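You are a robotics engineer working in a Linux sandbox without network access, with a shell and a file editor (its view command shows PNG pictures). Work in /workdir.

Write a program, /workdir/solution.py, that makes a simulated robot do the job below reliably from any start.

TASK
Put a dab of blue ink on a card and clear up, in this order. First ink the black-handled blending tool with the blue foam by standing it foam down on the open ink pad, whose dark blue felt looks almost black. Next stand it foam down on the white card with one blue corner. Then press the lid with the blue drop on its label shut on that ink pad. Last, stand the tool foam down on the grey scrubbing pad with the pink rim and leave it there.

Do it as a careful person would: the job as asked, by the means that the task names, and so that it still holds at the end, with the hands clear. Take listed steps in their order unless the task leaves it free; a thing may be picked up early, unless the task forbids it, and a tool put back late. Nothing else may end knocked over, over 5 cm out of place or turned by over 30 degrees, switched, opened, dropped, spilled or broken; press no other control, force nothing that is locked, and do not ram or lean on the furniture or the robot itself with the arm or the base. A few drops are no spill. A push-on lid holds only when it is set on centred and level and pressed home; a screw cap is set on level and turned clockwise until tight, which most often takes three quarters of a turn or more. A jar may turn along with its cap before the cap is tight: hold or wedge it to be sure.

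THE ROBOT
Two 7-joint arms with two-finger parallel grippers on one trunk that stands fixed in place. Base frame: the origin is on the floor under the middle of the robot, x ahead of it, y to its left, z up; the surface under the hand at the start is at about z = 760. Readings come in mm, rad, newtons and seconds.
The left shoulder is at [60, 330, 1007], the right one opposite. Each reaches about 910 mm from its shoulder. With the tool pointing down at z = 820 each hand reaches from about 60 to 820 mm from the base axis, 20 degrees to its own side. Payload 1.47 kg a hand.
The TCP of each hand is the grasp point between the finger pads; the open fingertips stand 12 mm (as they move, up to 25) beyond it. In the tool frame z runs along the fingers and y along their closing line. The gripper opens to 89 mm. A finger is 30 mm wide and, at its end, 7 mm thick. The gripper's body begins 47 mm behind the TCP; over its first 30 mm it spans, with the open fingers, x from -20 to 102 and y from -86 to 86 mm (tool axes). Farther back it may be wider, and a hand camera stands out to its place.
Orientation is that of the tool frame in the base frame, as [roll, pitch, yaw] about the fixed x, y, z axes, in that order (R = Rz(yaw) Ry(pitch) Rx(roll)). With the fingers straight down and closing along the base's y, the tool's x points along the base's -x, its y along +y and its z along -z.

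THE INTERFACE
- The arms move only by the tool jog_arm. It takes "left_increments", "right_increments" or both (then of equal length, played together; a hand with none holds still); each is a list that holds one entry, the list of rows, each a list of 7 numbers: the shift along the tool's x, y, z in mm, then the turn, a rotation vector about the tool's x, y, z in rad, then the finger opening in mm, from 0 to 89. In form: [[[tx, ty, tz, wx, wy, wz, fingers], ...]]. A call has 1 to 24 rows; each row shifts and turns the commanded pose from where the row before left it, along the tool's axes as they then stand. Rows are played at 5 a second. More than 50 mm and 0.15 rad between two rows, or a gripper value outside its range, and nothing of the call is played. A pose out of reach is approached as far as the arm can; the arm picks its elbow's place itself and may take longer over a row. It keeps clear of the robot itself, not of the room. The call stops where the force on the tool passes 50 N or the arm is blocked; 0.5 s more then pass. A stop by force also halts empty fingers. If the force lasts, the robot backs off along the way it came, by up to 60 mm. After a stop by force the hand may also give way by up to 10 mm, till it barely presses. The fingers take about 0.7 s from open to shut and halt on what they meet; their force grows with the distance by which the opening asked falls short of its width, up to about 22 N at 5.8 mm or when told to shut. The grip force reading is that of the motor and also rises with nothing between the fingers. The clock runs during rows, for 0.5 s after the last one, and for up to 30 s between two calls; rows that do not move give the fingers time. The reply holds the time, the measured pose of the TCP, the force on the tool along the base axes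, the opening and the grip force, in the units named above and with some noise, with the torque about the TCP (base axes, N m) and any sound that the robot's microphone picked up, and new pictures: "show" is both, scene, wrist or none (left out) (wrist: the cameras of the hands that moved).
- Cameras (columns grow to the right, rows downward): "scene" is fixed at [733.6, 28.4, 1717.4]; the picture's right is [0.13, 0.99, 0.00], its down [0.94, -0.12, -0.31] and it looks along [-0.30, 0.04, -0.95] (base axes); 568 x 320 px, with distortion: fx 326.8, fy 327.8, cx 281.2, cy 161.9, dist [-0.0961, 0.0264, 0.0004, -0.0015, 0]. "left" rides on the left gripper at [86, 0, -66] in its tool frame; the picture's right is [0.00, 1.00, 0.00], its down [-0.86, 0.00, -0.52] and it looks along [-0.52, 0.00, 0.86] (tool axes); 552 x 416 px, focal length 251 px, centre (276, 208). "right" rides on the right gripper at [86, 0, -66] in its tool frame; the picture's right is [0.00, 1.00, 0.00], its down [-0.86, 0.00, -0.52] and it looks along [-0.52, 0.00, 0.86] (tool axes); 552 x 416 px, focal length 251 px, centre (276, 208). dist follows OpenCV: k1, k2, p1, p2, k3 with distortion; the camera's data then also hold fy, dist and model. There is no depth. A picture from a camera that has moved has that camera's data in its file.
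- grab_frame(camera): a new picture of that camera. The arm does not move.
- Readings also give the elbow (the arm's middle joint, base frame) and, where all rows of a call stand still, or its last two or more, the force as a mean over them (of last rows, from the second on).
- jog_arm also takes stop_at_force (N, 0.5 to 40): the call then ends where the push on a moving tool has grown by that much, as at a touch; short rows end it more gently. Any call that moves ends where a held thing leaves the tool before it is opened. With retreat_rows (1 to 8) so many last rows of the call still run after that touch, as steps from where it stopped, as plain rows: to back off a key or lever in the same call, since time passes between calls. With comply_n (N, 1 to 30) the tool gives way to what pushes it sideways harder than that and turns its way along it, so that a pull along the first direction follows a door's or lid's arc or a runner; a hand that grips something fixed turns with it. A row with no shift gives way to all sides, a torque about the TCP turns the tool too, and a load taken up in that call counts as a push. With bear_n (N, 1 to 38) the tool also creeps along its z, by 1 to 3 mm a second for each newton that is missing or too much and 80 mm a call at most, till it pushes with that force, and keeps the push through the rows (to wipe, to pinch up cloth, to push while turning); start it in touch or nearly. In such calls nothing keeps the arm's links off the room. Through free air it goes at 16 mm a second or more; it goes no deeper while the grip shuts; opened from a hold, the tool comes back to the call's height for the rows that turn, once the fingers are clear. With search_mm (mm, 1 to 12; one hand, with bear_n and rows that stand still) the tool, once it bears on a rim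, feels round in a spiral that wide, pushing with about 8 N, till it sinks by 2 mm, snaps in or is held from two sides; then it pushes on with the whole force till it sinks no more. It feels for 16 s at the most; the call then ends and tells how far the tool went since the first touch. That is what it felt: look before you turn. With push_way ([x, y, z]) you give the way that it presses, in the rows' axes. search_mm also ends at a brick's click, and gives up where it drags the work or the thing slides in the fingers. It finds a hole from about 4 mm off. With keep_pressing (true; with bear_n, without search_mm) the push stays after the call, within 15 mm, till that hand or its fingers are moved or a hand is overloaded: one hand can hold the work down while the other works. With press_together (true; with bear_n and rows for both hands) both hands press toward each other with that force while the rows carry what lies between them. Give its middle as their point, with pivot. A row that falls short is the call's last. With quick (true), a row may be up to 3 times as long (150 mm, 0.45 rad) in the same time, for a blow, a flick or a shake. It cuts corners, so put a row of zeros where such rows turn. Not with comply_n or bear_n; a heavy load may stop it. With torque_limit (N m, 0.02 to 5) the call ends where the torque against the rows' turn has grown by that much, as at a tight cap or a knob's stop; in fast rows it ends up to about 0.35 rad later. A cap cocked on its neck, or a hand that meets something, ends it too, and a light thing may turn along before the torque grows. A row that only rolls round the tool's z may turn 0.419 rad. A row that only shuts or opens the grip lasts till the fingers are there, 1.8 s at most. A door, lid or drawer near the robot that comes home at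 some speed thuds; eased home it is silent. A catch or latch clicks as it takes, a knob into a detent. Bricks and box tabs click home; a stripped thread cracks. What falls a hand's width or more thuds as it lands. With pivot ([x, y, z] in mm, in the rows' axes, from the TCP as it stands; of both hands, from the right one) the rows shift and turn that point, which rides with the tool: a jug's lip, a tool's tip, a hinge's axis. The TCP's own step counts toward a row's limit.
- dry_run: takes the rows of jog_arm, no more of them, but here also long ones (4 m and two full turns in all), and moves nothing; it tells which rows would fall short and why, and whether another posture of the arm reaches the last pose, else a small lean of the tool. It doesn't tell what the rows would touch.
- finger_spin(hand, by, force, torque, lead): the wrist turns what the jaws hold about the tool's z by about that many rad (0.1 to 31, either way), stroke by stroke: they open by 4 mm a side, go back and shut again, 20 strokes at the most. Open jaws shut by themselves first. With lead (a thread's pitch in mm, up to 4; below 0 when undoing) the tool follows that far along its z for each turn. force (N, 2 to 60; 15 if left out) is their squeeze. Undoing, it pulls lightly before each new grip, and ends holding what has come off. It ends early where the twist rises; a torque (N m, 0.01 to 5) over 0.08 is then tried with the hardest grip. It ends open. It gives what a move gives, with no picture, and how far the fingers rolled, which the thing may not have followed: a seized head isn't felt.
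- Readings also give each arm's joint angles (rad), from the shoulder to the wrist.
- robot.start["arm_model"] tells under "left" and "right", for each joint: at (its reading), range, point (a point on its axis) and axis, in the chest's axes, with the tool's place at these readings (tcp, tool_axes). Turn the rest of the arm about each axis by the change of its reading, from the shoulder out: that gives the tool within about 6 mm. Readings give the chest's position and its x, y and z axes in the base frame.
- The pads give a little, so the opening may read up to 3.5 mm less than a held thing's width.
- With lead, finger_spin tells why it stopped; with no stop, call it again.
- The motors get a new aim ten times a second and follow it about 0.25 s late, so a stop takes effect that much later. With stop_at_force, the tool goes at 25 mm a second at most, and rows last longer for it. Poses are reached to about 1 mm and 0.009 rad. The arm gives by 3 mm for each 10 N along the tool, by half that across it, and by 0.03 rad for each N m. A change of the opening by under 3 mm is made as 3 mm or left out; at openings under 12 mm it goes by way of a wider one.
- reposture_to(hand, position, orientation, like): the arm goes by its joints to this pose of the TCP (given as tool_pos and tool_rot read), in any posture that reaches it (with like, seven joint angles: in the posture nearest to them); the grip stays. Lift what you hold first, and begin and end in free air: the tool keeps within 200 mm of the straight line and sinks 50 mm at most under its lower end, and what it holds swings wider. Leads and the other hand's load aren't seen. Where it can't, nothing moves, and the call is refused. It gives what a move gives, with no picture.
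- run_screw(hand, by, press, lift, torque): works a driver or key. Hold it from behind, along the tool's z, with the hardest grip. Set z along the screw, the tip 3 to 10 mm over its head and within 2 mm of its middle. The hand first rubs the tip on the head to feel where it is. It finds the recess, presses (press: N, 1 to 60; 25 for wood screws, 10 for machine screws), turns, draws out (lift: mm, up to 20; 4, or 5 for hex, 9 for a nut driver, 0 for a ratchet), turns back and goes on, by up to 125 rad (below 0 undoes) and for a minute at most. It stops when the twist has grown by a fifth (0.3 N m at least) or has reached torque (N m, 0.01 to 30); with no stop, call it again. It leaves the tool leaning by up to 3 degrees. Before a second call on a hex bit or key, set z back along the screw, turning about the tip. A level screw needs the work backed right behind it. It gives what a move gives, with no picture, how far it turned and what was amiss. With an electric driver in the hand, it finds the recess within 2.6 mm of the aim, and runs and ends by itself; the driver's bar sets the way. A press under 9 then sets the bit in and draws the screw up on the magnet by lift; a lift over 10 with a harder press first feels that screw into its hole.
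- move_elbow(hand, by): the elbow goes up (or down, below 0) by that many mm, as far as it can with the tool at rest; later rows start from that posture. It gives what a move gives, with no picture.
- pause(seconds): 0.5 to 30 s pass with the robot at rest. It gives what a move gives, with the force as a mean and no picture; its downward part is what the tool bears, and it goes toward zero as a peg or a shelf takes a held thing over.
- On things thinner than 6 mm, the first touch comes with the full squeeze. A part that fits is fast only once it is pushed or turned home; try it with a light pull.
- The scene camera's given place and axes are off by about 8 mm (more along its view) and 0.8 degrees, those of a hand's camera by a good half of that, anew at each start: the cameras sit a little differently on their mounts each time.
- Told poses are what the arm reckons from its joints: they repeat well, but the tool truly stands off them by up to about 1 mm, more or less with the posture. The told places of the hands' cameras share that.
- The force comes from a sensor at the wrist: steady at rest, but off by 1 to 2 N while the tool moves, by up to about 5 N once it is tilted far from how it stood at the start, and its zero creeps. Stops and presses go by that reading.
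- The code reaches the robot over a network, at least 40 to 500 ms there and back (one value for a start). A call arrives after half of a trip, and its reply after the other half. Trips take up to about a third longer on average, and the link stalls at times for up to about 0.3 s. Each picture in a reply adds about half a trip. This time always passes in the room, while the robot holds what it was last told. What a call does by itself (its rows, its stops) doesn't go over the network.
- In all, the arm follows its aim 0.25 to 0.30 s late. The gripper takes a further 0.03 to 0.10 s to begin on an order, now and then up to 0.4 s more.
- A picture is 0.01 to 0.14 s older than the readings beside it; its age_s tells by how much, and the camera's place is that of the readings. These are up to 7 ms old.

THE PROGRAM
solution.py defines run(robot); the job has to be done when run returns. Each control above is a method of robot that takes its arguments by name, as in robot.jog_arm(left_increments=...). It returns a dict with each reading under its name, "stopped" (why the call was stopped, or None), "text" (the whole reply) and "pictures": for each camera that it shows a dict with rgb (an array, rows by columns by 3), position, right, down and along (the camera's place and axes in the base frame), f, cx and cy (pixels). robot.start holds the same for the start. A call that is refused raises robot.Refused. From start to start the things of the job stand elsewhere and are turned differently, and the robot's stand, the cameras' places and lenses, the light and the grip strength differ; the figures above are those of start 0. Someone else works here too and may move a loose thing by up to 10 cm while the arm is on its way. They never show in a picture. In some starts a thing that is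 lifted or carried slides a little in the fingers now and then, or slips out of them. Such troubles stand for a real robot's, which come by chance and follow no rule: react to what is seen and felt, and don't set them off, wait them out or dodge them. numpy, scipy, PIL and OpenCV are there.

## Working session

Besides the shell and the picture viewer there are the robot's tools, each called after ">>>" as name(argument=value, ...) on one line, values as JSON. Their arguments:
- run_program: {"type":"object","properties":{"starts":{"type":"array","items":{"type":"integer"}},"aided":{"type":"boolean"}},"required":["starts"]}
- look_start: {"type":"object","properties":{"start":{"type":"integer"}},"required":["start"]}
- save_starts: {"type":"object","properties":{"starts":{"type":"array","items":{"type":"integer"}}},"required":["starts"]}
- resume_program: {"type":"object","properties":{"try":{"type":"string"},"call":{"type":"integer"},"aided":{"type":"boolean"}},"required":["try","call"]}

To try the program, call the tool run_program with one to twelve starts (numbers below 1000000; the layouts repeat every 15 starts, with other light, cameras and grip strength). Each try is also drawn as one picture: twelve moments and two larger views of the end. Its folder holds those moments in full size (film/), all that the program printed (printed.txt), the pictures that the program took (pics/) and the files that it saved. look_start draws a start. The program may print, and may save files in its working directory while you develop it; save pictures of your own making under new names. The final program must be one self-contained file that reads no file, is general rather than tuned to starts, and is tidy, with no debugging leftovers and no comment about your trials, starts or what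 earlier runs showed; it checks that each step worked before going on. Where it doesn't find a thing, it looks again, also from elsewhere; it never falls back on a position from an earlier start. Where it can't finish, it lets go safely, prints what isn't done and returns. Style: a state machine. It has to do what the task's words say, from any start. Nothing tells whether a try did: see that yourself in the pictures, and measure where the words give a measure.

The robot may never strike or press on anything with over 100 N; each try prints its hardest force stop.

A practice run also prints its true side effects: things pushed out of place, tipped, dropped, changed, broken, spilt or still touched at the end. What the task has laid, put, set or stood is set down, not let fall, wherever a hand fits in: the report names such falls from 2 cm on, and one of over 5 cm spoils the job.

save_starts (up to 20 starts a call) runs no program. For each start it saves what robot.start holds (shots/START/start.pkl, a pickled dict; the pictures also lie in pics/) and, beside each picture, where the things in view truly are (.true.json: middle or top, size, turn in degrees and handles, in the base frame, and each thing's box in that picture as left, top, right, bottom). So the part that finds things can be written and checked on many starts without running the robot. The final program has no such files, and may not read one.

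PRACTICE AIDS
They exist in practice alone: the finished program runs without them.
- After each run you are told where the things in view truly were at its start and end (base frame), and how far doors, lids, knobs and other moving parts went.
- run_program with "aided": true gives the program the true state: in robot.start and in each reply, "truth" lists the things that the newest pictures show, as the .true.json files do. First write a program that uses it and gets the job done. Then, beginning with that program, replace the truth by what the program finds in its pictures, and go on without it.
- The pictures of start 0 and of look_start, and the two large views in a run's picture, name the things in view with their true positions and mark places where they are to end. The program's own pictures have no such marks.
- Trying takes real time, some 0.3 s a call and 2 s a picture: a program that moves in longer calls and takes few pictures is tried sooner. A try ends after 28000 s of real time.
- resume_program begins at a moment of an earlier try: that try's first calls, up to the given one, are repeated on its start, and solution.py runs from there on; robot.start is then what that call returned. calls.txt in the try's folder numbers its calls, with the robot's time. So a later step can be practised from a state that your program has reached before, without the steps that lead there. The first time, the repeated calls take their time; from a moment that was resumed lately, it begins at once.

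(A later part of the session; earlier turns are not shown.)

View /workdir/dev/m0.png

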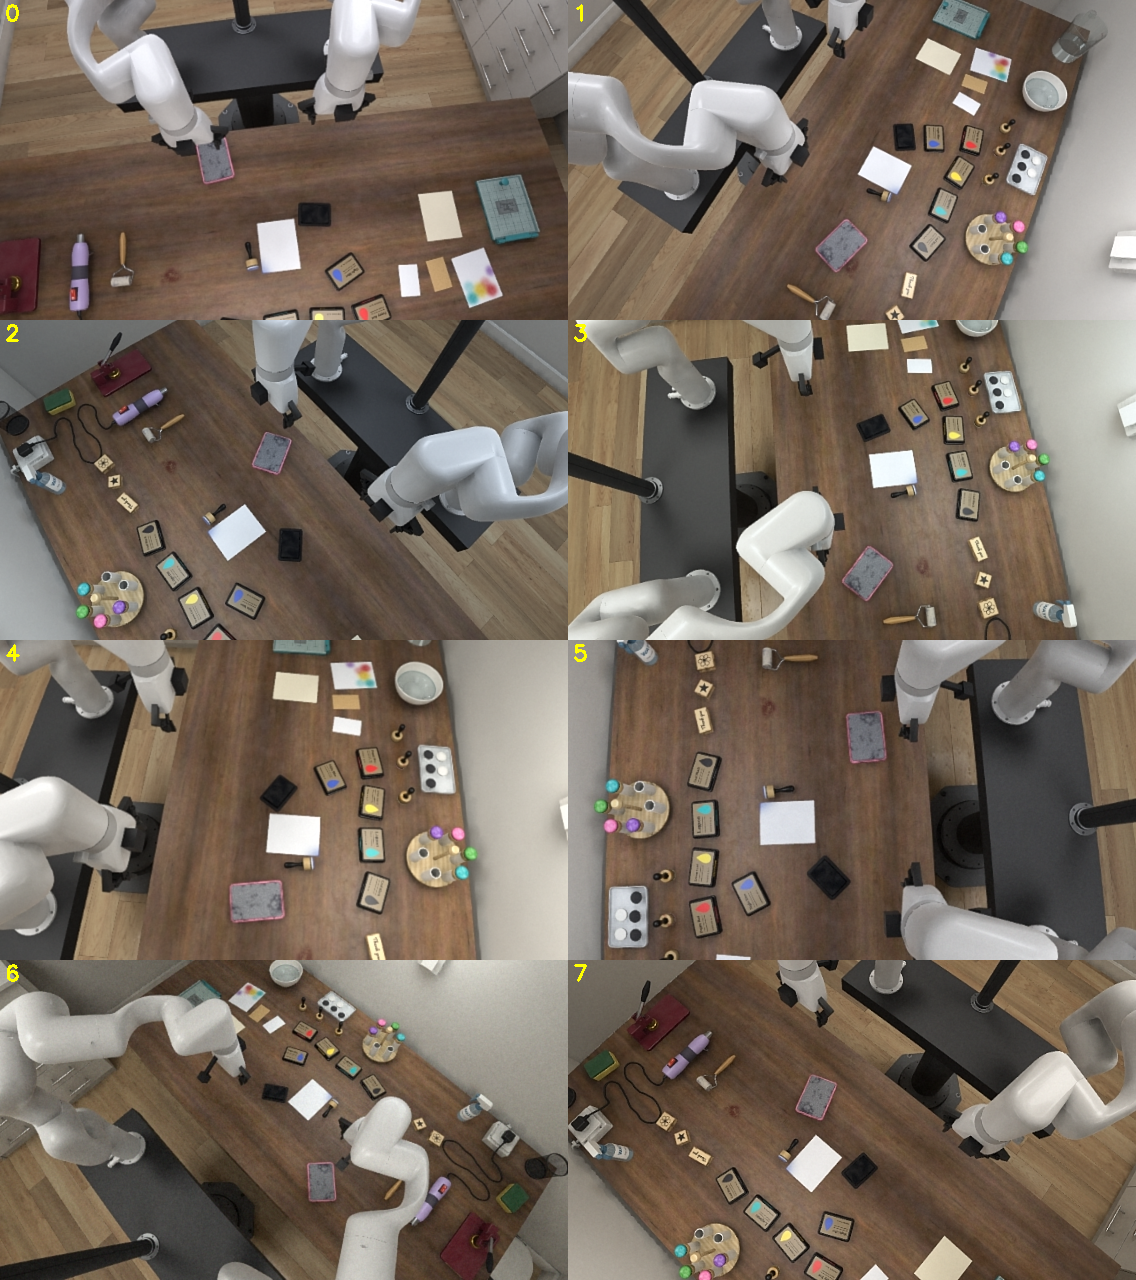

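View /workdir/dev/m1.png

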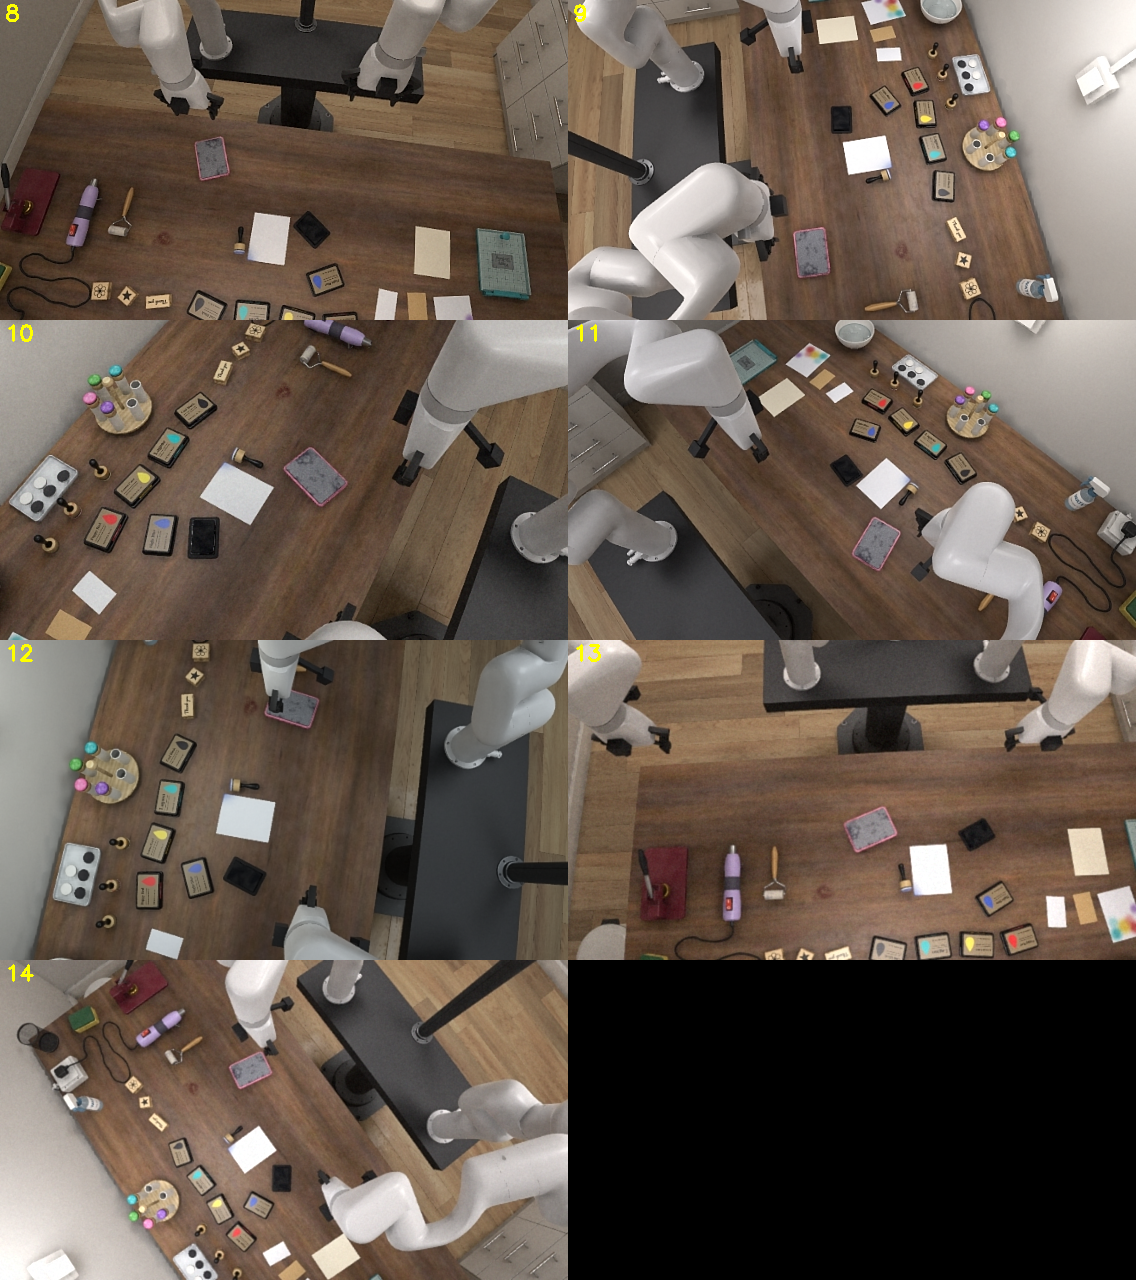

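```bash
cd /workdir; python3 -c "
import pickle
for s in range(15):
    d=pickle.load(open(f'shots/{s}/start.pkl','rb'))
    print(s,d['chest position'],d['left_opening'])
    for h in ('left','right'):
        p=d['pictures'][h]
        print('   ',h,d[h+'_tool_pos'],d[h+'_tool_rot'],d[h+'_joint angles'],p['f'],p['cx'],p['cy'],p.get('dist'),p['rgb'].shape)
    p=d['pictures']['scene']; print('    scene',p['f'],p.get('dist'),p['rgb'].shape)
"
cat > dev/mont2.py <<'E'
import cv2,numpy as np
for k,ss in enumerate(([1,2,3],[4,6,12])):
    cv2.imwrite(f'dev/w{k}.png',np.vstack([np.hstack([cv2.imread(f'shots/{s}/pics/000_{c}.png') for c in ('right','left')]) for s in ss]))
E
python3 dev/mont2.py
```

```text
0 [0.1, -0.1, 1007.0] 88.7
    left [421.0, 191.9, 1013.7] [-3.141, 0.0, -3.142] [0.67, -0.319, -0.269, 2.217, -0.089, 1.234, -2.698] 250.7 276.0 208.0 None (416, 552, 3)
    right [442.2, -137.1, 980.5] [3.142, 0.0, 3.142] [0.904, -0.159, -0.414, 2.161, -0.072, 1.127, -2.616] 250.7 276.0 208.0 None (416, 552, 3)
    scene 326.8 [-0.0961  0.0264  0.0004 -0.0015  0.    ] (320, 568, 3)
1 [0.0, -0.1, 1006.9] 88.9
    left [417.9, 198.7, 1065.2] [-3.142, 0.0, 3.142] [0.665, -0.346, -0.262, 2.093, -0.089, 1.384, -2.707] 250.7 276.0 208.0 None (416, 552, 3)
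    right [443.7, -132.3, 1007.8] [-3.141, 0.0, 3.141] [0.934, -0.168, -0.428, 2.086, -0.073, 1.208, -2.604] 250.7 276.0 208.0 None (416, 552, 3)
    scene 292.0 [-0.0961  0.0264  0.0004 -0.0015  0.    ] (320, 568, 3)
2 [-0.2, 0.0, 1007.1] 88.7
    left [415.3, 203.4, 1019.8] [3.141, 0.0, -3.141] [1.25, -0.494, -0.752, 2.218, -0.34, 1.312, -2.491] 250.7 276.0 208.0 None (416, 552, 3)
    right [440.5, -141.6, 1030.3] [-3.141, -0.002, 3.14] [1.152, -0.229, -0.627, 2.051, -0.138, 1.281, -2.564] 250.7 276.0 208.0 None (416, 552, 3)
    scene 308.7 [-0.0961  0.0264  0.0004 -0.0015  0.    ] (320, 568, 3)
3 [-0.0, -0.1, 1007.1] 88.8
    left [460.4, 184.1, 1010.3] [3.138, -0.002, 3.14] [1.34, -0.281, -0.892, 2.091, -0.232, 1.243, -2.599] 250.7 276.0 208.0 None (416, 552, 3)
    right [465.1, -201.5, 982.5] [-3.141, 0.0, 3.141] [1.71, -0.55, -1.197, 2.136, -0.536, 1.271, -2.396] 250.7 276.0 208.0 None (416, 552, 3)
    scene 317.6 [-0.0961  0.0264  0.0004 -0.0015  0.    ] (320, 568, 3)
4 [0.1, 0.3, 1006.9] 88.9
    left [444.9, 127.3, 1020.1] [-3.141, 0.0, 3.141] [0.89, -0.155, -0.379, 2.044, -0.061, 1.243, -2.608] 250.7 276.0 208.0 None (416, 552, 3)
    right [421.2, -193.0, 1010.8] [-3.14, 0.002, 3.14] [1.41, -0.517, -0.871, 2.208, -0.403, 1.306, -2.421] 250.7 276.0 208.0 None (416, 552, 3)
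    scene 336.9 [-0.0961  0.0264  0.0004 -0.0015  0.    ] (320, 568, 3)
5 [0.1, 0.1, 1007.0] 89.0
    left [430.9, 168.0, 1073.8] [-3.141, 0.0, 3.14] [0.911, -0.281, -0.429, 1.995, -0.117, 1.403, -2.625] 250.7 276.0 208.0 None (416, 552, 3)
    right [412.2, -209.8, 1027.7] [-3.138, 0.0, -3.14] [1.136, -0.475, -0.663, 2.213, -0.297, 1.326, -2.539] 250.7 276.0 208.0 None (416, 552, 3)
    scene 389.7 [-0.0961  0.0264  0.0004 -0.0015  0.    ] (320, 568, 3)
6 [0.0, 0.0, 1006.9] 88.8
    left [505.0, 164.8, 979.0] [-3.142, 0.0, -3.142] [0.178, 0.009, 0.178, 1.997, -0.002, 1.136, -2.784] 250.7 276.0 208.0 None (416, 552, 3)
    right [594.8, -268.4, 979.4] [-3.141, 0.0, 3.141] [-0.909, 0.538, 1.278, 1.703, -0.532, 1.307, -2.665] 250.7 276.0 208.0 None (416, 552, 3)
    scene 271.9 [-0.0961  0.0264  0.0004 -0.0015  0.    ] (320, 568, 3)
7 [0.1, 0.3, 1007.1] 88.8
    left [468.9, 195.5, 994.2] [3.141, 0.0, 3.141] [0.641, -0.154, -0.305, 2.122, -0.051, 1.168, -2.782] 250.7 276.0 208.0 None (416, 552, 3)
    right [468.6, -296.4, 1030.3] [-3.141, 0.0, -3.14] [1.18, -0.424, -0.927, 2.087, -0.346, 1.333, -2.761] 250.7 276.0 208.0 None (416, 552, 3)
    scene 294.1 [-0.0961  0.0264  0.0004 -0.0015  0.    ] (320, 568, 3)
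8 [0.1, -0.0, 1006.8] 88.9
    left [424.8, 183.8, 1077.9] [3.141, 0.0, 3.142] [1.272, -0.41, -0.719, 2.011, -0.269, 1.452, -2.512] 250.7 276.0 208.0 None (416, 552, 3)
    right [472.4, -249.0, 988.2] [3.141, 0.0, 3.139] [1.468, -0.461, -1.11, 2.15, -0.435, 1.239, -2.588] 250.7 276.0 208.0 None (416, 552, 3)
    scene 311.9 [-0.0961  0.0264  0.0004 -0.0015  0.    ] (320, 568, 3)
9 [0.0, -0.1, 1007.3] 88.8
    left [478.2, 129.3, 1055.0] [-3.141, 0.0, -3.141] [0.436, -0.054, 0.01, 1.85, 0.0, 1.346, -2.695] 250.7 276.0 208.0 None (416, 552, 3)
    right [381.1, -263.0, 1080.3] [-3.14, 0.002, 3.14] [1.29, -0.773, -0.712, 2.162, -0.476, 1.609, -2.424] 250.7 276.0 208.0 None (416, 552, 3)
    scene 316.7 [-0.0961  0.0264  0.0004 -0.0015  0.    ] (320, 568, 3)
10 [0.1, -0.1, 1007.0] 88.8
    left [423.1, 187.9, 1056.8] [-3.142, 0.0, 3.141] [0.677, -0.314, -0.258, 2.093, -0.082, 1.354, -2.693] 250.7 276.0 208.0 None (416, 552, 3)
    right [428.5, -173.5, 1064.5] [-3.141, 0.0, 3.14] [1.464, -0.452, -0.855, 2.025, -0.34, 1.435, -2.431] 250.7 276.0 208.0 None (416, 552, 3)
    scene 399.5 [-0.0961  0.0264  0.0004 -0.0015  0.    ] (320, 568, 3)
11 [-0.1, 0.1, 1006.9] 88.8
    left [424.9, 183.8, 1073.3] [3.142, 0.0, -3.141] [1.272, -0.414, -0.721, 2.026, -0.271, 1.438, -2.51] 250.7 276.0 208.0 None (416, 552, 3)
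    right [576.1, -265.1, 993.6] [3.142, 0.0, 3.14] [-1.009, 0.485, 1.372, 1.756, -0.492, 1.314, -2.667] 250.7 276.0 208.0 None (416, 552, 3)
    scene 317.6 [-0.0961  0.0264  0.0004 -0.0015  0.    ] (320, 568, 3)
12 [0.0, -0.1, 1007.1] 88.8
    left [464.9, 192.7, 996.3] [-3.141, 0.0, -3.141] [1.372, -0.286, -0.949, 2.121, -0.25, 1.203, -2.609] 250.7 276.0 208.0 None (416, 552, 3)
    right [594.5, -295.8, 972.0] [-3.141, 0.0, 3.142] [-0.979, 0.545, 1.292, 1.731, -0.546, 1.29, -2.705] 250.7 276.0 208.0 None (416, 552, 3)
    scene 361.4 [-0.0961  0.0264  0.0004 -0.0015  0.    ] (320, 568, 3)
13 [0.1, -0.2, 1007.1] 88.8
    left [470.5, 253.0, 1007.0] [3.141, 0.0, -3.141] [1.517, -0.543, -1.108, 2.108, -0.497, 1.328, -2.538] 250.7 276.0 208.0 None (416, 552, 3)
    right [457.6, -658.8, 1072.9] [3.141, 0.0, 3.142] [-0.503, 0.133, -0.206, 1.58, 0.028, 1.433, 2.431] 250.7 276.0 208.0 None (416, 552, 3)
    scene 378.7 [-0.0961  0.0264  0.0004 -0.0015  0.    ] (320, 568, 3)
14 [0.0, -0.0, 1006.8] 88.7
    left [549.9, 213.9, 981.1] [3.141, 0.0, -3.141] [-0.115, 0.11, 0.363, 1.876, -0.042, 1.162, -2.878] 250.7 276.0 208.0 None (416, 552, 3)
    right [467.6, -251.0, 1016.1] [3.14, 0.002, 3.14] [1.595, -0.644, -1.115, 2.087, -0.578, 1.403, -2.457] 250.7 276.0 208.0 None (416, 552, 3)
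    scene 269.2 [-0.0961  0.0264  0.0004 -0.0015  0.    ] (320, 568, 3)
```

View /workdir/dev/w0.png

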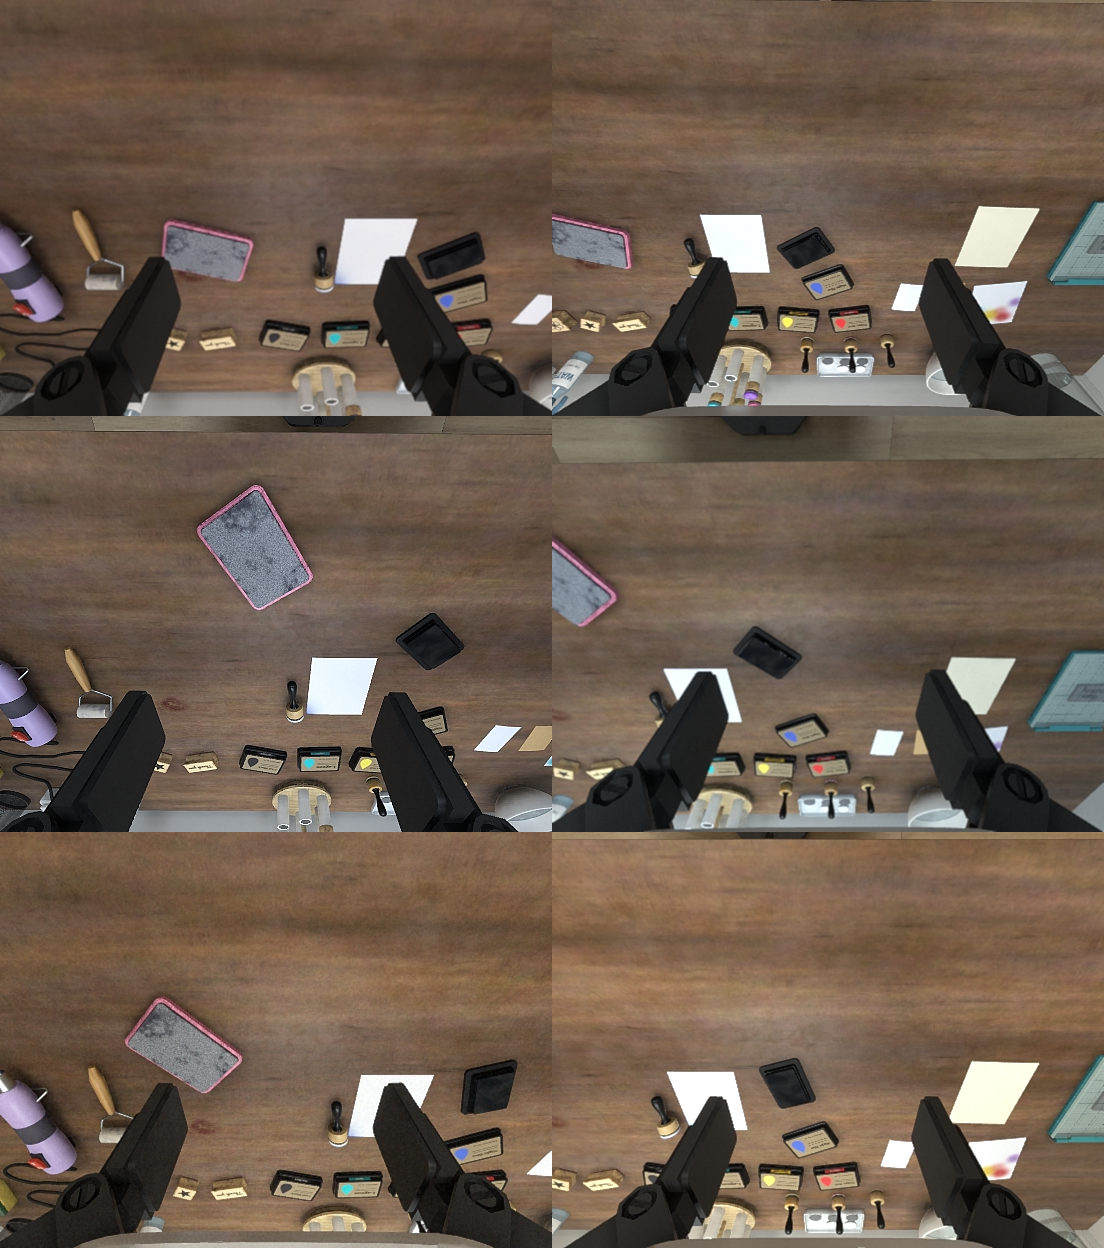

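```bash
cd /workdir; cat > dev/lib0.py <<'E'
import numpy as np, pickle
from scipy.spatial.transform import Rotation as Rot
def rz(a): return Rot.from_euler('z',a).as_matrix()
def ry(a): return Rot.from_euler('y',a).as_matrix()
def rx(a): return Rot.from_euler('x',a).as_matrix()
def hand_rot(yaw,lean):
    "camera side toward yaw; fingers lean toward yaw by lean"
    return rz(yaw)@ry(-lean)@np.diag([1.,-1,-1])
class Bot:
    def __init__(s,robot):
        s.r=robot; s.last=robot.start; s.grip={'left':89.,'right':89.}; s.log=[]
    def pose(s,h):
        return np.array(s.last[h+'_tool_pos'],float),Rot.from_euler('xyz',s.last[h+'_tool_rot']).as_matrix()
    def rows(s,h,p,R,grip=None,step=45,turn=0.14,p0=None,R0=None):
        if p0 is None: p0,R0=s.pose(h)
        g=s.grip[h] if grip is None else grip
        w=Rot.from_matrix(R0.T@R).as_rotvec()
        n=max(1,int(np.ceil(max(np.linalg.norm(p-p0)/step,np.linalg.norm(w)/turn))))
        out=[];Rc=R0
        for i in range(n):
            out.append(list(Rc.T@(p-p0)/n)+list(w/n)+[g]); Rc=Rc@Rot.from_rotvec(w/n).as_matrix()
        return [[float(v) for v in r] for r in out]
    def go(s,h,p,R,grip=None,show=None,step=45,turn=0.14,**kw):
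        p=np.array(p,float)
        rows=s.rows(h,p,R,grip,step,turn)
        if grip is not None: s.grip[h]=grip
        while rows:
            a,rows=rows[:24],rows[24:]
            k=dict(kw)
            if show and not rows: k['show']=show
            s.last=s.r.jog_arm(**{h+'_increments':[a]},**k)
            if s.last['stopped']: print('STOP',s.last['stopped']); break
        q,Q=s.pose(h)
        print(h,'t',s.last['time'],'at',q,'err',np.round(q-p,1),np.round(Rot.from_matrix(Q@R.T).as_rotvec(),3),'F',s.last[h+'_force'],'open',s.last[h+'_opening'],s.last[h+'_grasp_force'],'j',s.last[h+'_joint angles'])
        return s.last
    def snap(s,h,name=''):
        r=s.r.grab_frame(camera=h); s.log.append((name,h,dict(s.last,pictures=None),r)); return r
    def save(s): pickle.dump(s.log,open('log.pkl','wb'))
E
cat > solution.py <<'E'
import sys; sys.path.insert(0,'/workdir/dev')
E
cat dev/lib0.py > solution.py; cat >> solution.py <<'E'
def run(robot):
    b=Bot(robot); D=np.radians
    T={t['name']:t for t in robot.start['truth']}
    tool=np.array(T['blending tool for blue ink']['centre']); pad=np.array(T['blue ink pad']['centre']); lid=np.array(T['blue ink pad lid']['centre'])
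    b.go('right',[520,-200,950],hand_rot(D(100),0))
    b.go('right',[560,-150,950],hand_rot(D(10),D(20)))
    r=b.snap('right'); print(r.keys()); print(r['text'])
    b.go('right',tool+[-20,0,120],hand_rot(D(7),D(30))); b.snap('right')
    b.go('right',tool+[-10,0,50],hand_rot(D(7),D(30))); b.snap('right')
    b.go('right',tool+[0,0,90],hand_rot(D(7),D(30)))
    b.go('right',tool+[0,-20,50],hand_rot(D(97),D(10))); b.snap('right')
    b.go('right',tool+[0,0,25],hand_rot(D(97),D(0))); b.snap('right');b.snap('scene')
    b.go('right',[480,-200,950],hand_rot(D(97),0))
    b.go('left',[520,200,950],hand_rot(D(-100),0))
    b.go('left',[560,200,950],hand_rot(D(-10),D(20)));b.snap('left')
    b.go('left',pad+[-20,0,100],hand_rot(D(-9),D(30)));b.snap('left')
    b.go('left',pad+[0,0,50],hand_rot(D(-9),D(0)));b.snap('left')
    b.go('left',pad+[0,0,35],hand_rot(D(-99),D(0)));b.snap('left')
    b.go('left',pad+[0,0,100],hand_rot(D(-64),D(20)))
    b.go('left',lid+[0,0,100],hand_rot(D(-64),D(30)));b.snap('left')
    b.go('left',lid+[0,0,40],hand_rot(D(-64),D(30)));b.snap('left')
    b.go('left',lid+[0,0,40],hand_rot(D(-64),D(10)));b.snap('left')
    b.go('left',pad+[0,0,150],hand_rot(D(-64),D(10)),grip=0);b.snap('left')
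    b.save()
E
```

```text
(no output)
```

>>> run_program(starts=[0], aided=true)

```text
start 0: the program ran to its end; ended at 43 s after 32 calls; force stops 0; side effects: none; picture: runs/002_start0/film.png
truly, at the start (base frame, mm): blending tool for blue ink middle [703.0, -56.0, 773.0], turned -84.0 degrees; blue ink pad middle [615.0, 142.0, 768.0], turned 81.0 degrees; white card with a blue corner middle [689.0, 27.0, 761.0], its own corners [[620.0, 81.0, 760.0], [619.0, -27.0, 760.0], [759.0, -28.0, 760.0], [759.0, 80.0, 760.0]], 100% lying open; stamp scrubbing pad middle [413.0, -134.0, 767.0], turned 8.0 degrees; blue foam pad middle [742.0, -51.0, 779.0], turned -84.0 degrees; ink roller middle [667.0, -420.0, 767.0], turned -90.0 degrees; blue ink pad lid middle [784.0, 201.0, 767.0], turned -64.0 degrees
truly, at the end (base frame, mm): blending tool for blue ink middle [694.0, -72.0, 773.0], turned -77.0 degrees; blue ink pad middle [615.0, 142.0, 768.0], turned 81.0 degrees; white card with a blue corner middle [689.0, 27.0, 761.0], its own corners [[620.0, 81.0, 760.0], [619.0, -27.0, 760.0], [759.0, -28.0, 760.0], [759.0, 80.0, 760.0]], 100% lying open; stamp scrubbing pad middle [413.0, -134.0, 767.0], turned 8.0 degrees; blue ink pad lid middle [784.0, 201.0, 767.0], turned -64.0 degrees; blue foam pad middle [733.0, -71.0, 779.0], turned -77.0 degrees; yellow ink pad lid middle [904.0, 132.0, 772.0], turned -97.0 degrees; yellow ink pad middle [904.0, 132.0, 768.0], turned -97.0 degrees; ink roller middle [667.0, -420.0, 767.0], turned -90.0 degrees; red ink pad lid middle [900.0, 255.0, 772.0], turned -79.0 degrees; teal ink pad lid middle [900.0, 10.0, 772.0], turned -87.0 degrees; white gift tag blank middle [835.0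, 380.0, 761.0], its own corners [[796.0, 411.0, 760.0], [790.0, 358.0, 760.0], [874.0, 349.0, 760.0], [880.0, 402.0, 760.0]], 100% lying open; rubber roller middle [735.0, -420.0, 776.0], turned to 1.8 degrees (shut 0.0, open 360.0); cream card middle [670.0, 515.0, 761.0], its own corners [[602.0, 571.0, 760.0], [598.0, 463.0, 760.0], [738.0, 459.0, 760.0], [742.0, 567.0, 760.0]], 100% lying open; black ink pad lid middle [904.0, -115.0, 772.0], turned -106.0 degrees; kraft gift tag blank middle [832.0, 470.0, 761.0], its own corners [[787.0, 493.0, 760.0], [792.0, 439.0, 760.0], [877.0, 447.0, 760.0], [872.0, 501.0, 760.0]], 100% lying open
truly, parts that move: rubber roller turns from 0 (shut) to 360 (open) degrees: 1.8 at the start, 1.8 to 1.8 on the way, 1.8 at the end; heat tool switch turns from -12 (shut) to 12 (open) degrees: -12 at the start, -12 to -12 on the way, -12 at the end; tool stand turntable turns from 0 (shut) to 360 (open) degrees: -0 at the start, -0 to -0 on the way, -0 at the end
8, 1.78, 0.047, 0.368, 0.333]
right t 9.4 at [693.3 -57.3 823. ] err [ 0.3 -1.3  0. ] [-0.002  0.003 -0.001] F [-0.3, -0.2, -0.2] open 88.7 0.1 j [0.735, 0.689, -0.342, 1.758, 0.082, 0.237, 0.323]
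right t 11.7 at [702.9 -55.1 862.5] err [-0.1  0.9 -0.5] [ 0.002 -0.005  0.001] F [0.0, -0.2, -0.6] open 88.7 0.1 j [0.737, 0.639, -0.354, 1.714, 0.07, 0.321, 0.318]
right t 14.8 at [703.  -76.  822.9] err [ 0.   0.  -0.1] [ 0.002  0.002 -0.002] F [0.2, 0.2, -0.2] open 88.7 0.1 j [0.159, 0.934, 0.286, 1.108, -0.065, 1.084, -1.333]
right t 17.1 at [702.6 -56.6 798.6] err [-0.4 -0.6  0.6] [-0.003 -0.006  0.   ] F [0.1, -0.2, -0.4] open 88.7 0.1 j [0.305, 1.03, 0.19, 0.969, -0.183, 1.152, -1.215]
right t 20.8 at [ 481.9 -199.5  949.6] err [ 1.9  0.5 -0.4] [0.001 0.007 0.   ] F [0.2, -0.6, -0.3] open 88.7 0.1 j [0.052, -0.07, 0.243, 2.168, 0.023, 1.049, -1.41]
left t 23.5 at [520.4 200.2 950.4] err [0.4 0.2 0.4] [-0.002 -0.001 -0.002] F [0.5, 0.1, 0.2] open 88.7 0.1 j [0.525, 0.045, -0.255, 2.039, 0.014, 1.056, -1.484]
left t 26.8 at [559.6 200.3 948.7] err [-0.4  0.3 -1.3] [-0.     0.002 -0.001] F [0.3, 0.4, -0.9] open 88.7 0.1 j [0.48, -0.037, -0.218, 2.26, -0.07, 0.572, 0.14]
left t 28.5 at [595.1 141.6 867.9] err [ 0.1 -0.4 -0.1] [0.    0.004 0.005] F [0.8, 1.2, -1.0] open 88.7 0.1 j [0.574, 0.239, -0.251, 2.281, -0.302, 0.124, 0.482]
left t 30.4 at [615.9 142.4 818.5] err [0.9 0.4 0.5] [-0.     0.    -0.005] F [0.4, 0.3, -0.1] open 88.7 0.2 j [0.382, 0.559, -0.066, 1.717, 0.045, 0.866, 0.133]
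left t 33.8 at [614.3 142.4 802.5] err [-0.7  0.4 -0.5] [0.002 0.001 0.004] F [0.3, 0.0, 0.2] open 88.7 0.0 j [0.127, 0.593, 0.232, 1.728, -0.175, 0.841, -1.286]
left t 35.9 at [615.2 141.7 868.5] err [ 0.2 -0.3  0.5] [ 0.004 -0.004  0.002] F [0.7, -0.3, -0.3] open 88.7 0.2 j [-0.033, 0.375, 0.319, 1.958, 0.253, 0.609, -1.056]
left t 37.6 at [784.  200.3 866. ] err [ 0.  -0.7 -1. ] [-0.001  0.005 -0.01 ] F [1.3, -0.6, -1.1] open 88.7 0.0 j [-0.134, 0.895, 0.328, 1.173, 0.267, 0.866, -1.232]
left t 39.0 at [784.2 200.5 807.7] err [ 0.2 -0.5  0.7] [-0.003 -0.007  0.001] F [1.2, -0.2, -0.5] open 88.7 0.1 j [-0.138, 0.972, 0.337, 1.215, 0.278, 0.744, -1.279]
left t 40.6 at [784.2 202.6 807.8] err [0.2 1.6 0.8] [-0.001  0.     0.009] F [0.7, 0.4, 0.2] open 88.7 0.1 j [0.086, 1.122, 0.113, 0.798, 0.047, 1.126, -0.998]
left t 42.8 at [614.5 141.7 917.9] err [-0.5 -0.3 -0.1] [-0.002 -0.003 -0.005] F [1.0, 0.1, 0.0] open 0.0 13.2 j [0.131, 0.347, 0.176, 1.778, 0.089, 0.901, -0.881]
```

```bash
cd /workdir; ls runs/002_start0 runs/002_start0/*/; cat runs/002_start0/printed.txt | head -40; cat runs/002_start0/calls.txt | head; cat > dev/sheet.py <<'E'
import cv2,numpy as np,sys,glob
def sheet(files,out,cols=2,scale=1.0):
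    ims=[]
    for f in files:
        im=cv2.imread(f); c=np.zeros((416,568,3),np.uint8)
        if im.shape[0]>416 or im.shape[1]>568:
            k=min(416/im.shape[0],568/im.shape[1]); im=cv2.resize(im,None,fx=k,fy=k,interpolation=cv2.INTER_AREA)
        c[:im.shape[0],:im.shape[1]]=im
        cv2.putText(c,f.split('/')[-1][:-4],(4,14),0,0.5,(0,255,255),1); ims.append(c)
    while len(ims)%cols: ims.append(np.zeros_like(ims[0]))
    m=np.vstack([np.hstack(ims[i:i+cols]) for i in range(0,len(ims),cols)])
    cv2.imwrite(out,cv2.resize(m,None,fx=scale,fy=scale,interpolation=cv2.INTER_AREA if scale<1 else cv2.INTER_CUBIC))
if __name__=='__main__':
    sheet(sys.argv[4:],sys.argv[1],int(sys.argv[2]),float(sys.argv[3]))
E
python3 dev/sheet.py dev/a.png 2 1 $(ls runs/002_start0/pics/*right.png | tail -n 4); python3 dev/sheet.py dev/b.png 2 1 $(ls runs/002_start0/pics/*left.png | tail -n 7)
```

```text
runs/002_start0:
calls.txt
film
film.png
log.pkl
pics
printed.txt
solution.py

runs/002_start0/film/:
00_0s.png
01_6s.png
02_12s.png
03_12s.png
04_17s.png
05_18s.png
06_24s.png
07_29s.png
08_34s.png
09_34s.png
10_39s.png
11_43s.png

runs/002_start0/pics/:
000_left.json
000_left.png
000_right.json
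000_right.png
000_scene.json
000_scene.png
004_right.json
004_right.png
006_right.json
006_right.png
008_right.json
008_right.png
012_right.json
012_right.png
015_right.json
015_right.png
016_scene.json
016_scene.png
021_left.json
021_left.png
024_left.json
024_left.png
026_left.json
026_left.png
029_left.json
029_left.png
032_left.json
032_left.png
035_left.json
035_left.png
037_left.json
037_left.png
039_left.json
039_left.png
right t 2.7 at [ 520.4 -199.7  949.2] err [ 0.4  0.3 -0.8] [-0.001  0.005 -0.002] F [0.1, -0.1, -0.3] open 88.7 0.1 j [0.73, 0.056, -0.463, 2.033, 0.028, 1.063, -1.489]
right t 5.8 at [ 559.3 -149.5  950.2] err [-0.7  0.5  0.2] [ 0.003 -0.007  0.003] F [-0.3, -0.2, -0.1] open 88.7 0.2 j [0.749, 0.009, -0.386, 2.208, -0.106, 0.579, 0.264]
dict_keys(['stopped', 'text', 'taken', 'truth', 'pictures'])
taken
right t 7.9 at [683.2 -56.4 893. ] err [ 0.2 -0.4  0. ] [-0.001  0.004 -0.   ] F [-0.4, -0.3, 0.0] open 88.7 0.1 j [0.792, 0.539, -0.398, 1.78, 0.047, 0.368, 0.333]
right t 9.4 at [693.3 -57.3 823. ] err [ 0.3 -1.3  0. ] [-0.002  0.003 -0.001] F [-0.3, -0.2, -0.2] open 88.7 0.1 j [0.735, 0.689, -0.342, 1.758, 0.082, 0.237, 0.323]
right t 11.7 at [702.9 -55.1 862.5] err [-0.1  0.9 -0.5] [ 0.002 -0.005  0.001] F [0.0, -0.2, -0.6] open 88.7 0.1 j [0.737, 0.639, -0.354, 1.714, 0.07, 0.321, 0.318]
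right t 14.8 at [703.  -76.  822.9] err [ 0.   0.  -0.1] [ 0.002  0.002 -0.002] F [0.2, 0.2, -0.2] open 88.7 0.1 j [0.159, 0.934, 0.286, 1.108, -0.065, 1.084, -1.333]
right t 17.1 at [702.6 -56.6 798.6] err [-0.4 -0.6  0.6] [-0.003 -0.006  0.   ] F [0.1, -0.2, -0.4] open 88.7 0.1 j [0.305, 1.03, 0.19, 0.969, -0.183, 1.152, -1.215]
right t 20.8 at [ 481.9 -199.5  949.6] err [ 1.9  0.5 -0.4] [0.001 0.007 0.   ] F [0.2, -0.6, -0.3] open 88.7 0.1 j [0.052, -0.07, 0.243, 2.168, 0.023, 1.049, -1.41]
left t 23.5 at [520.4 200.2 950.4] err [0.4 0.2 0.4] [-0.002 -0.001 -0.002] F [0.5, 0.1, 0.2] open 88.7 0.1 j [0.525, 0.045, -0.255, 2.039, 0.014, 1.056, -1.484]
left t 26.8 at [559.6 200.3 948.7] err [-0.4  0.3 -1.3] [-0.     0.002 -0.001] F [0.3, 0.4, -0.9] open 88.7 0.1 j [0.48, -0.037, -0.218, 2.26, -0.07, 0.572, 0.14]
left t 28.5 at [595.1 141.6 867.9] err [ 0.1 -0.4 -0.1] [0.    0.004 0.005] F [0.8, 1.2, -1.0] open 88.7 0.1 j [0.574, 0.239, -0.251, 2.281, -0.302, 0.124, 0.482]
left t 30.4 at [615.9 142.4 818.5] err [0.9 0.4 0.5] [-0.     0.    -0.005] F [0.4, 0.3, -0.1] open 88.7 0.2 j [0.382, 0.559, -0.066, 1.717, 0.045, 0.866, 0.133]
left t 33.8 at [614.3 142.4 802.5] err [-0.7  0.4 -0.5] [0.002 0.001 0.004] F [0.3, 0.0, 0.2] open 88.7 0.0 j [0.127, 0.593, 0.232, 1.728, -0.175, 0.841, -1.286]
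left t 35.9 at [615.2 141.7 868.5] err [ 0.2 -0.3  0.5] [ 0.004 -0.004  0.002] F [0.7, -0.3, -0.3] open 88.7 0.2 j [-0.033, 0.375, 0.319, 1.958, 0.253, 0.609, -1.056]
left t 37.6 at [784.  200.3 866. ] err [ 0.  -0.7 -1. ] [-0.001  0.005 -0.01 ] F [1.3, -0.6, -1.1] open 88.7 0.0 j [-0.134, 0.895, 0.328, 1.173, 0.267, 0.866, -1.232]
left t 39.0 at [784.2 200.5 807.7] err [ 0.2 -0.5  0.7] [-0.003 -0.007  0.001] F [1.2, -0.2, -0.5] open 88.7 0.1 j [-0.138, 0.972, 0.337, 1.215, 0.278, 0.744, -1.279]
left t 40.6 at [784.2 202.6 807.8] err [0.2 1.6 0.8] [-0.001  0.     0.009] F [0.7, 0.4, 0.2] open 88.7 0.1 j [0.086, 1.122, 0.113, 0.798, 0.047, 1.126, -0.998]
left t 42.8 at [614.5 141.7 917.9] err [-0.5 -0.3 -0.1] [-0.002 -0.003 -0.005] F [1.0, 0.1, 0.0] open 0.0 13.2 j [0.131, 0.347, 0.176, 1.778, 0.089, 0.901, -0.881]
1 2.7 s jog_arm
2 5.8 s jog_arm
3 6.0 s grab_frame
4 7.9 s jog_arm
5 8.1 s grab_frame
6 9.4 s jog_arm
7 9.7 s grab_frame
8 11.7 s jog_arm
9 14.8 s jog_arm
10 15.0 s grab_frame
```

View /workdir/dev/a.png

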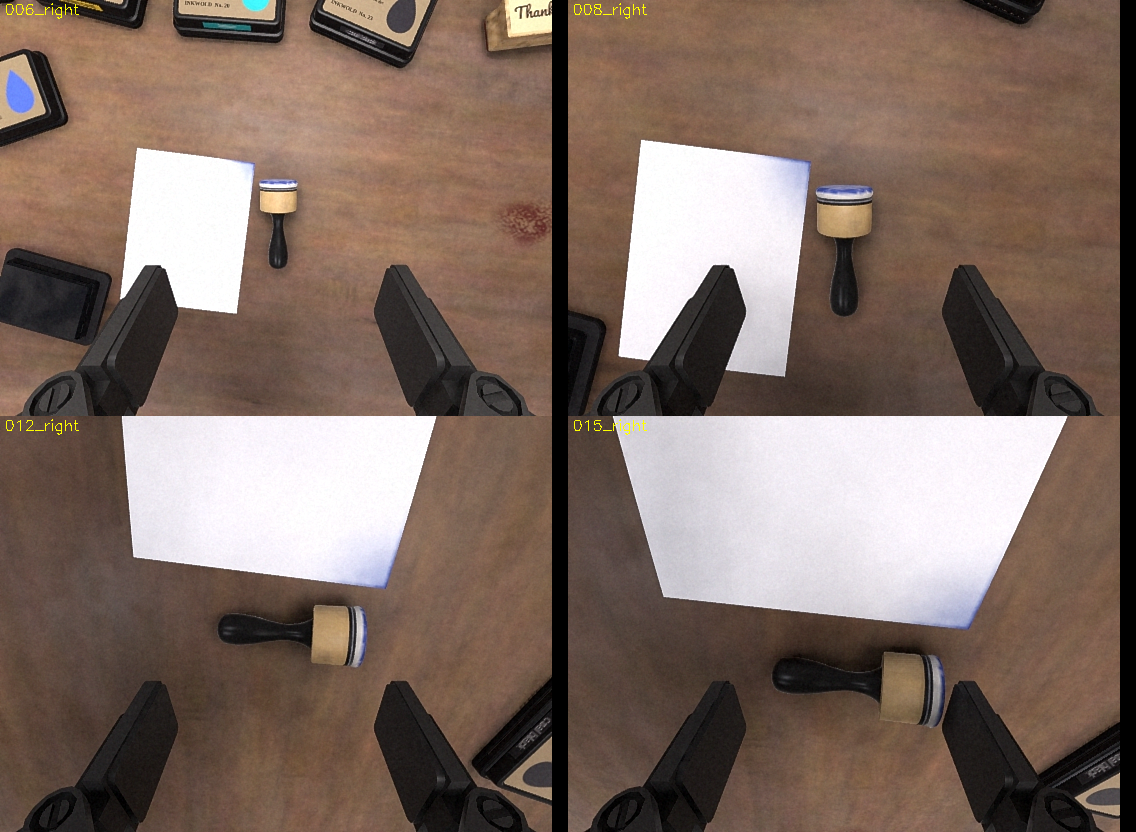

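View /workdir/dev/b.png

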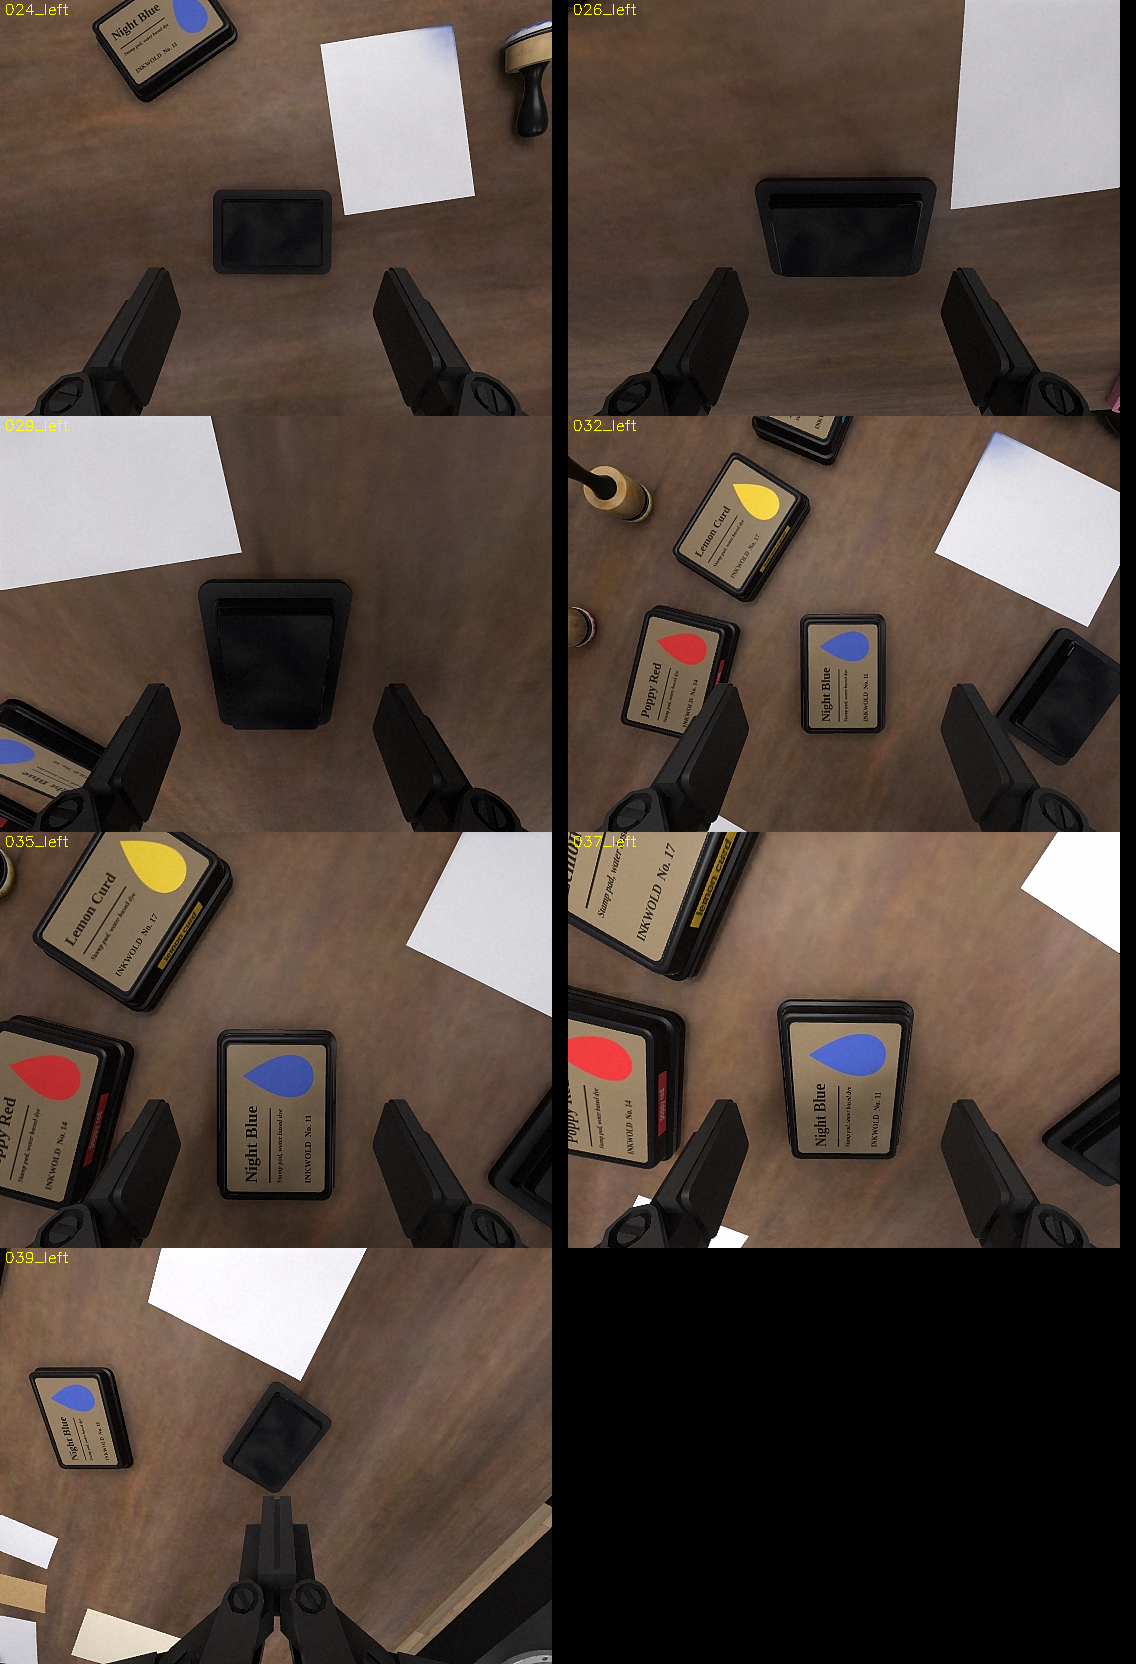

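```bash
cd /workdir; cat > dev/zoom.py <<'E'
import cv2,numpy as np,sys
def crop(f,x0,y0,x1,y1,k=4,gamma=1.0):
    im=cv2.imread(f)[y0:y1,x0:x1]
    im=(255*(im/255.)**gamma).astype(np.uint8)
    return cv2.resize(im,None,fx=k,fy=k,interpolation=cv2.INTER_CUBIC)
def pack(ims,out,cols=2):
    H=max(i.shape[0] for i in ims);W=max(i.shape[1] for i in ims)
    o=[]
    for i in ims:
        c=np.zeros((H,W,3),np.uint8);c[:i.shape[0],:i.shape[1]]=i;o.append(c)
    while len(o)%cols:o.append(np.zeros_like(o[0]))
    cv2.imwrite(out,np.vstack([np.hstack(o[i:i+cols]) for i in range(0,len(o),cols)]))
E
cd dev; python3 -c "
from zoom import *
P='../runs/002_start0/pics/'
pack([crop(P+'015_right.png',195,220,395,340,3.5,0.6),crop(P+'026_left.png',175,165,380,290,3.5,0.45),crop(P+'029_left.png',180,150,380,325,3.5,0.45),crop(P+'037_left.png',180,155,380,335,3.5,0.5)],'a.png')"
```

```text
(no output)
```

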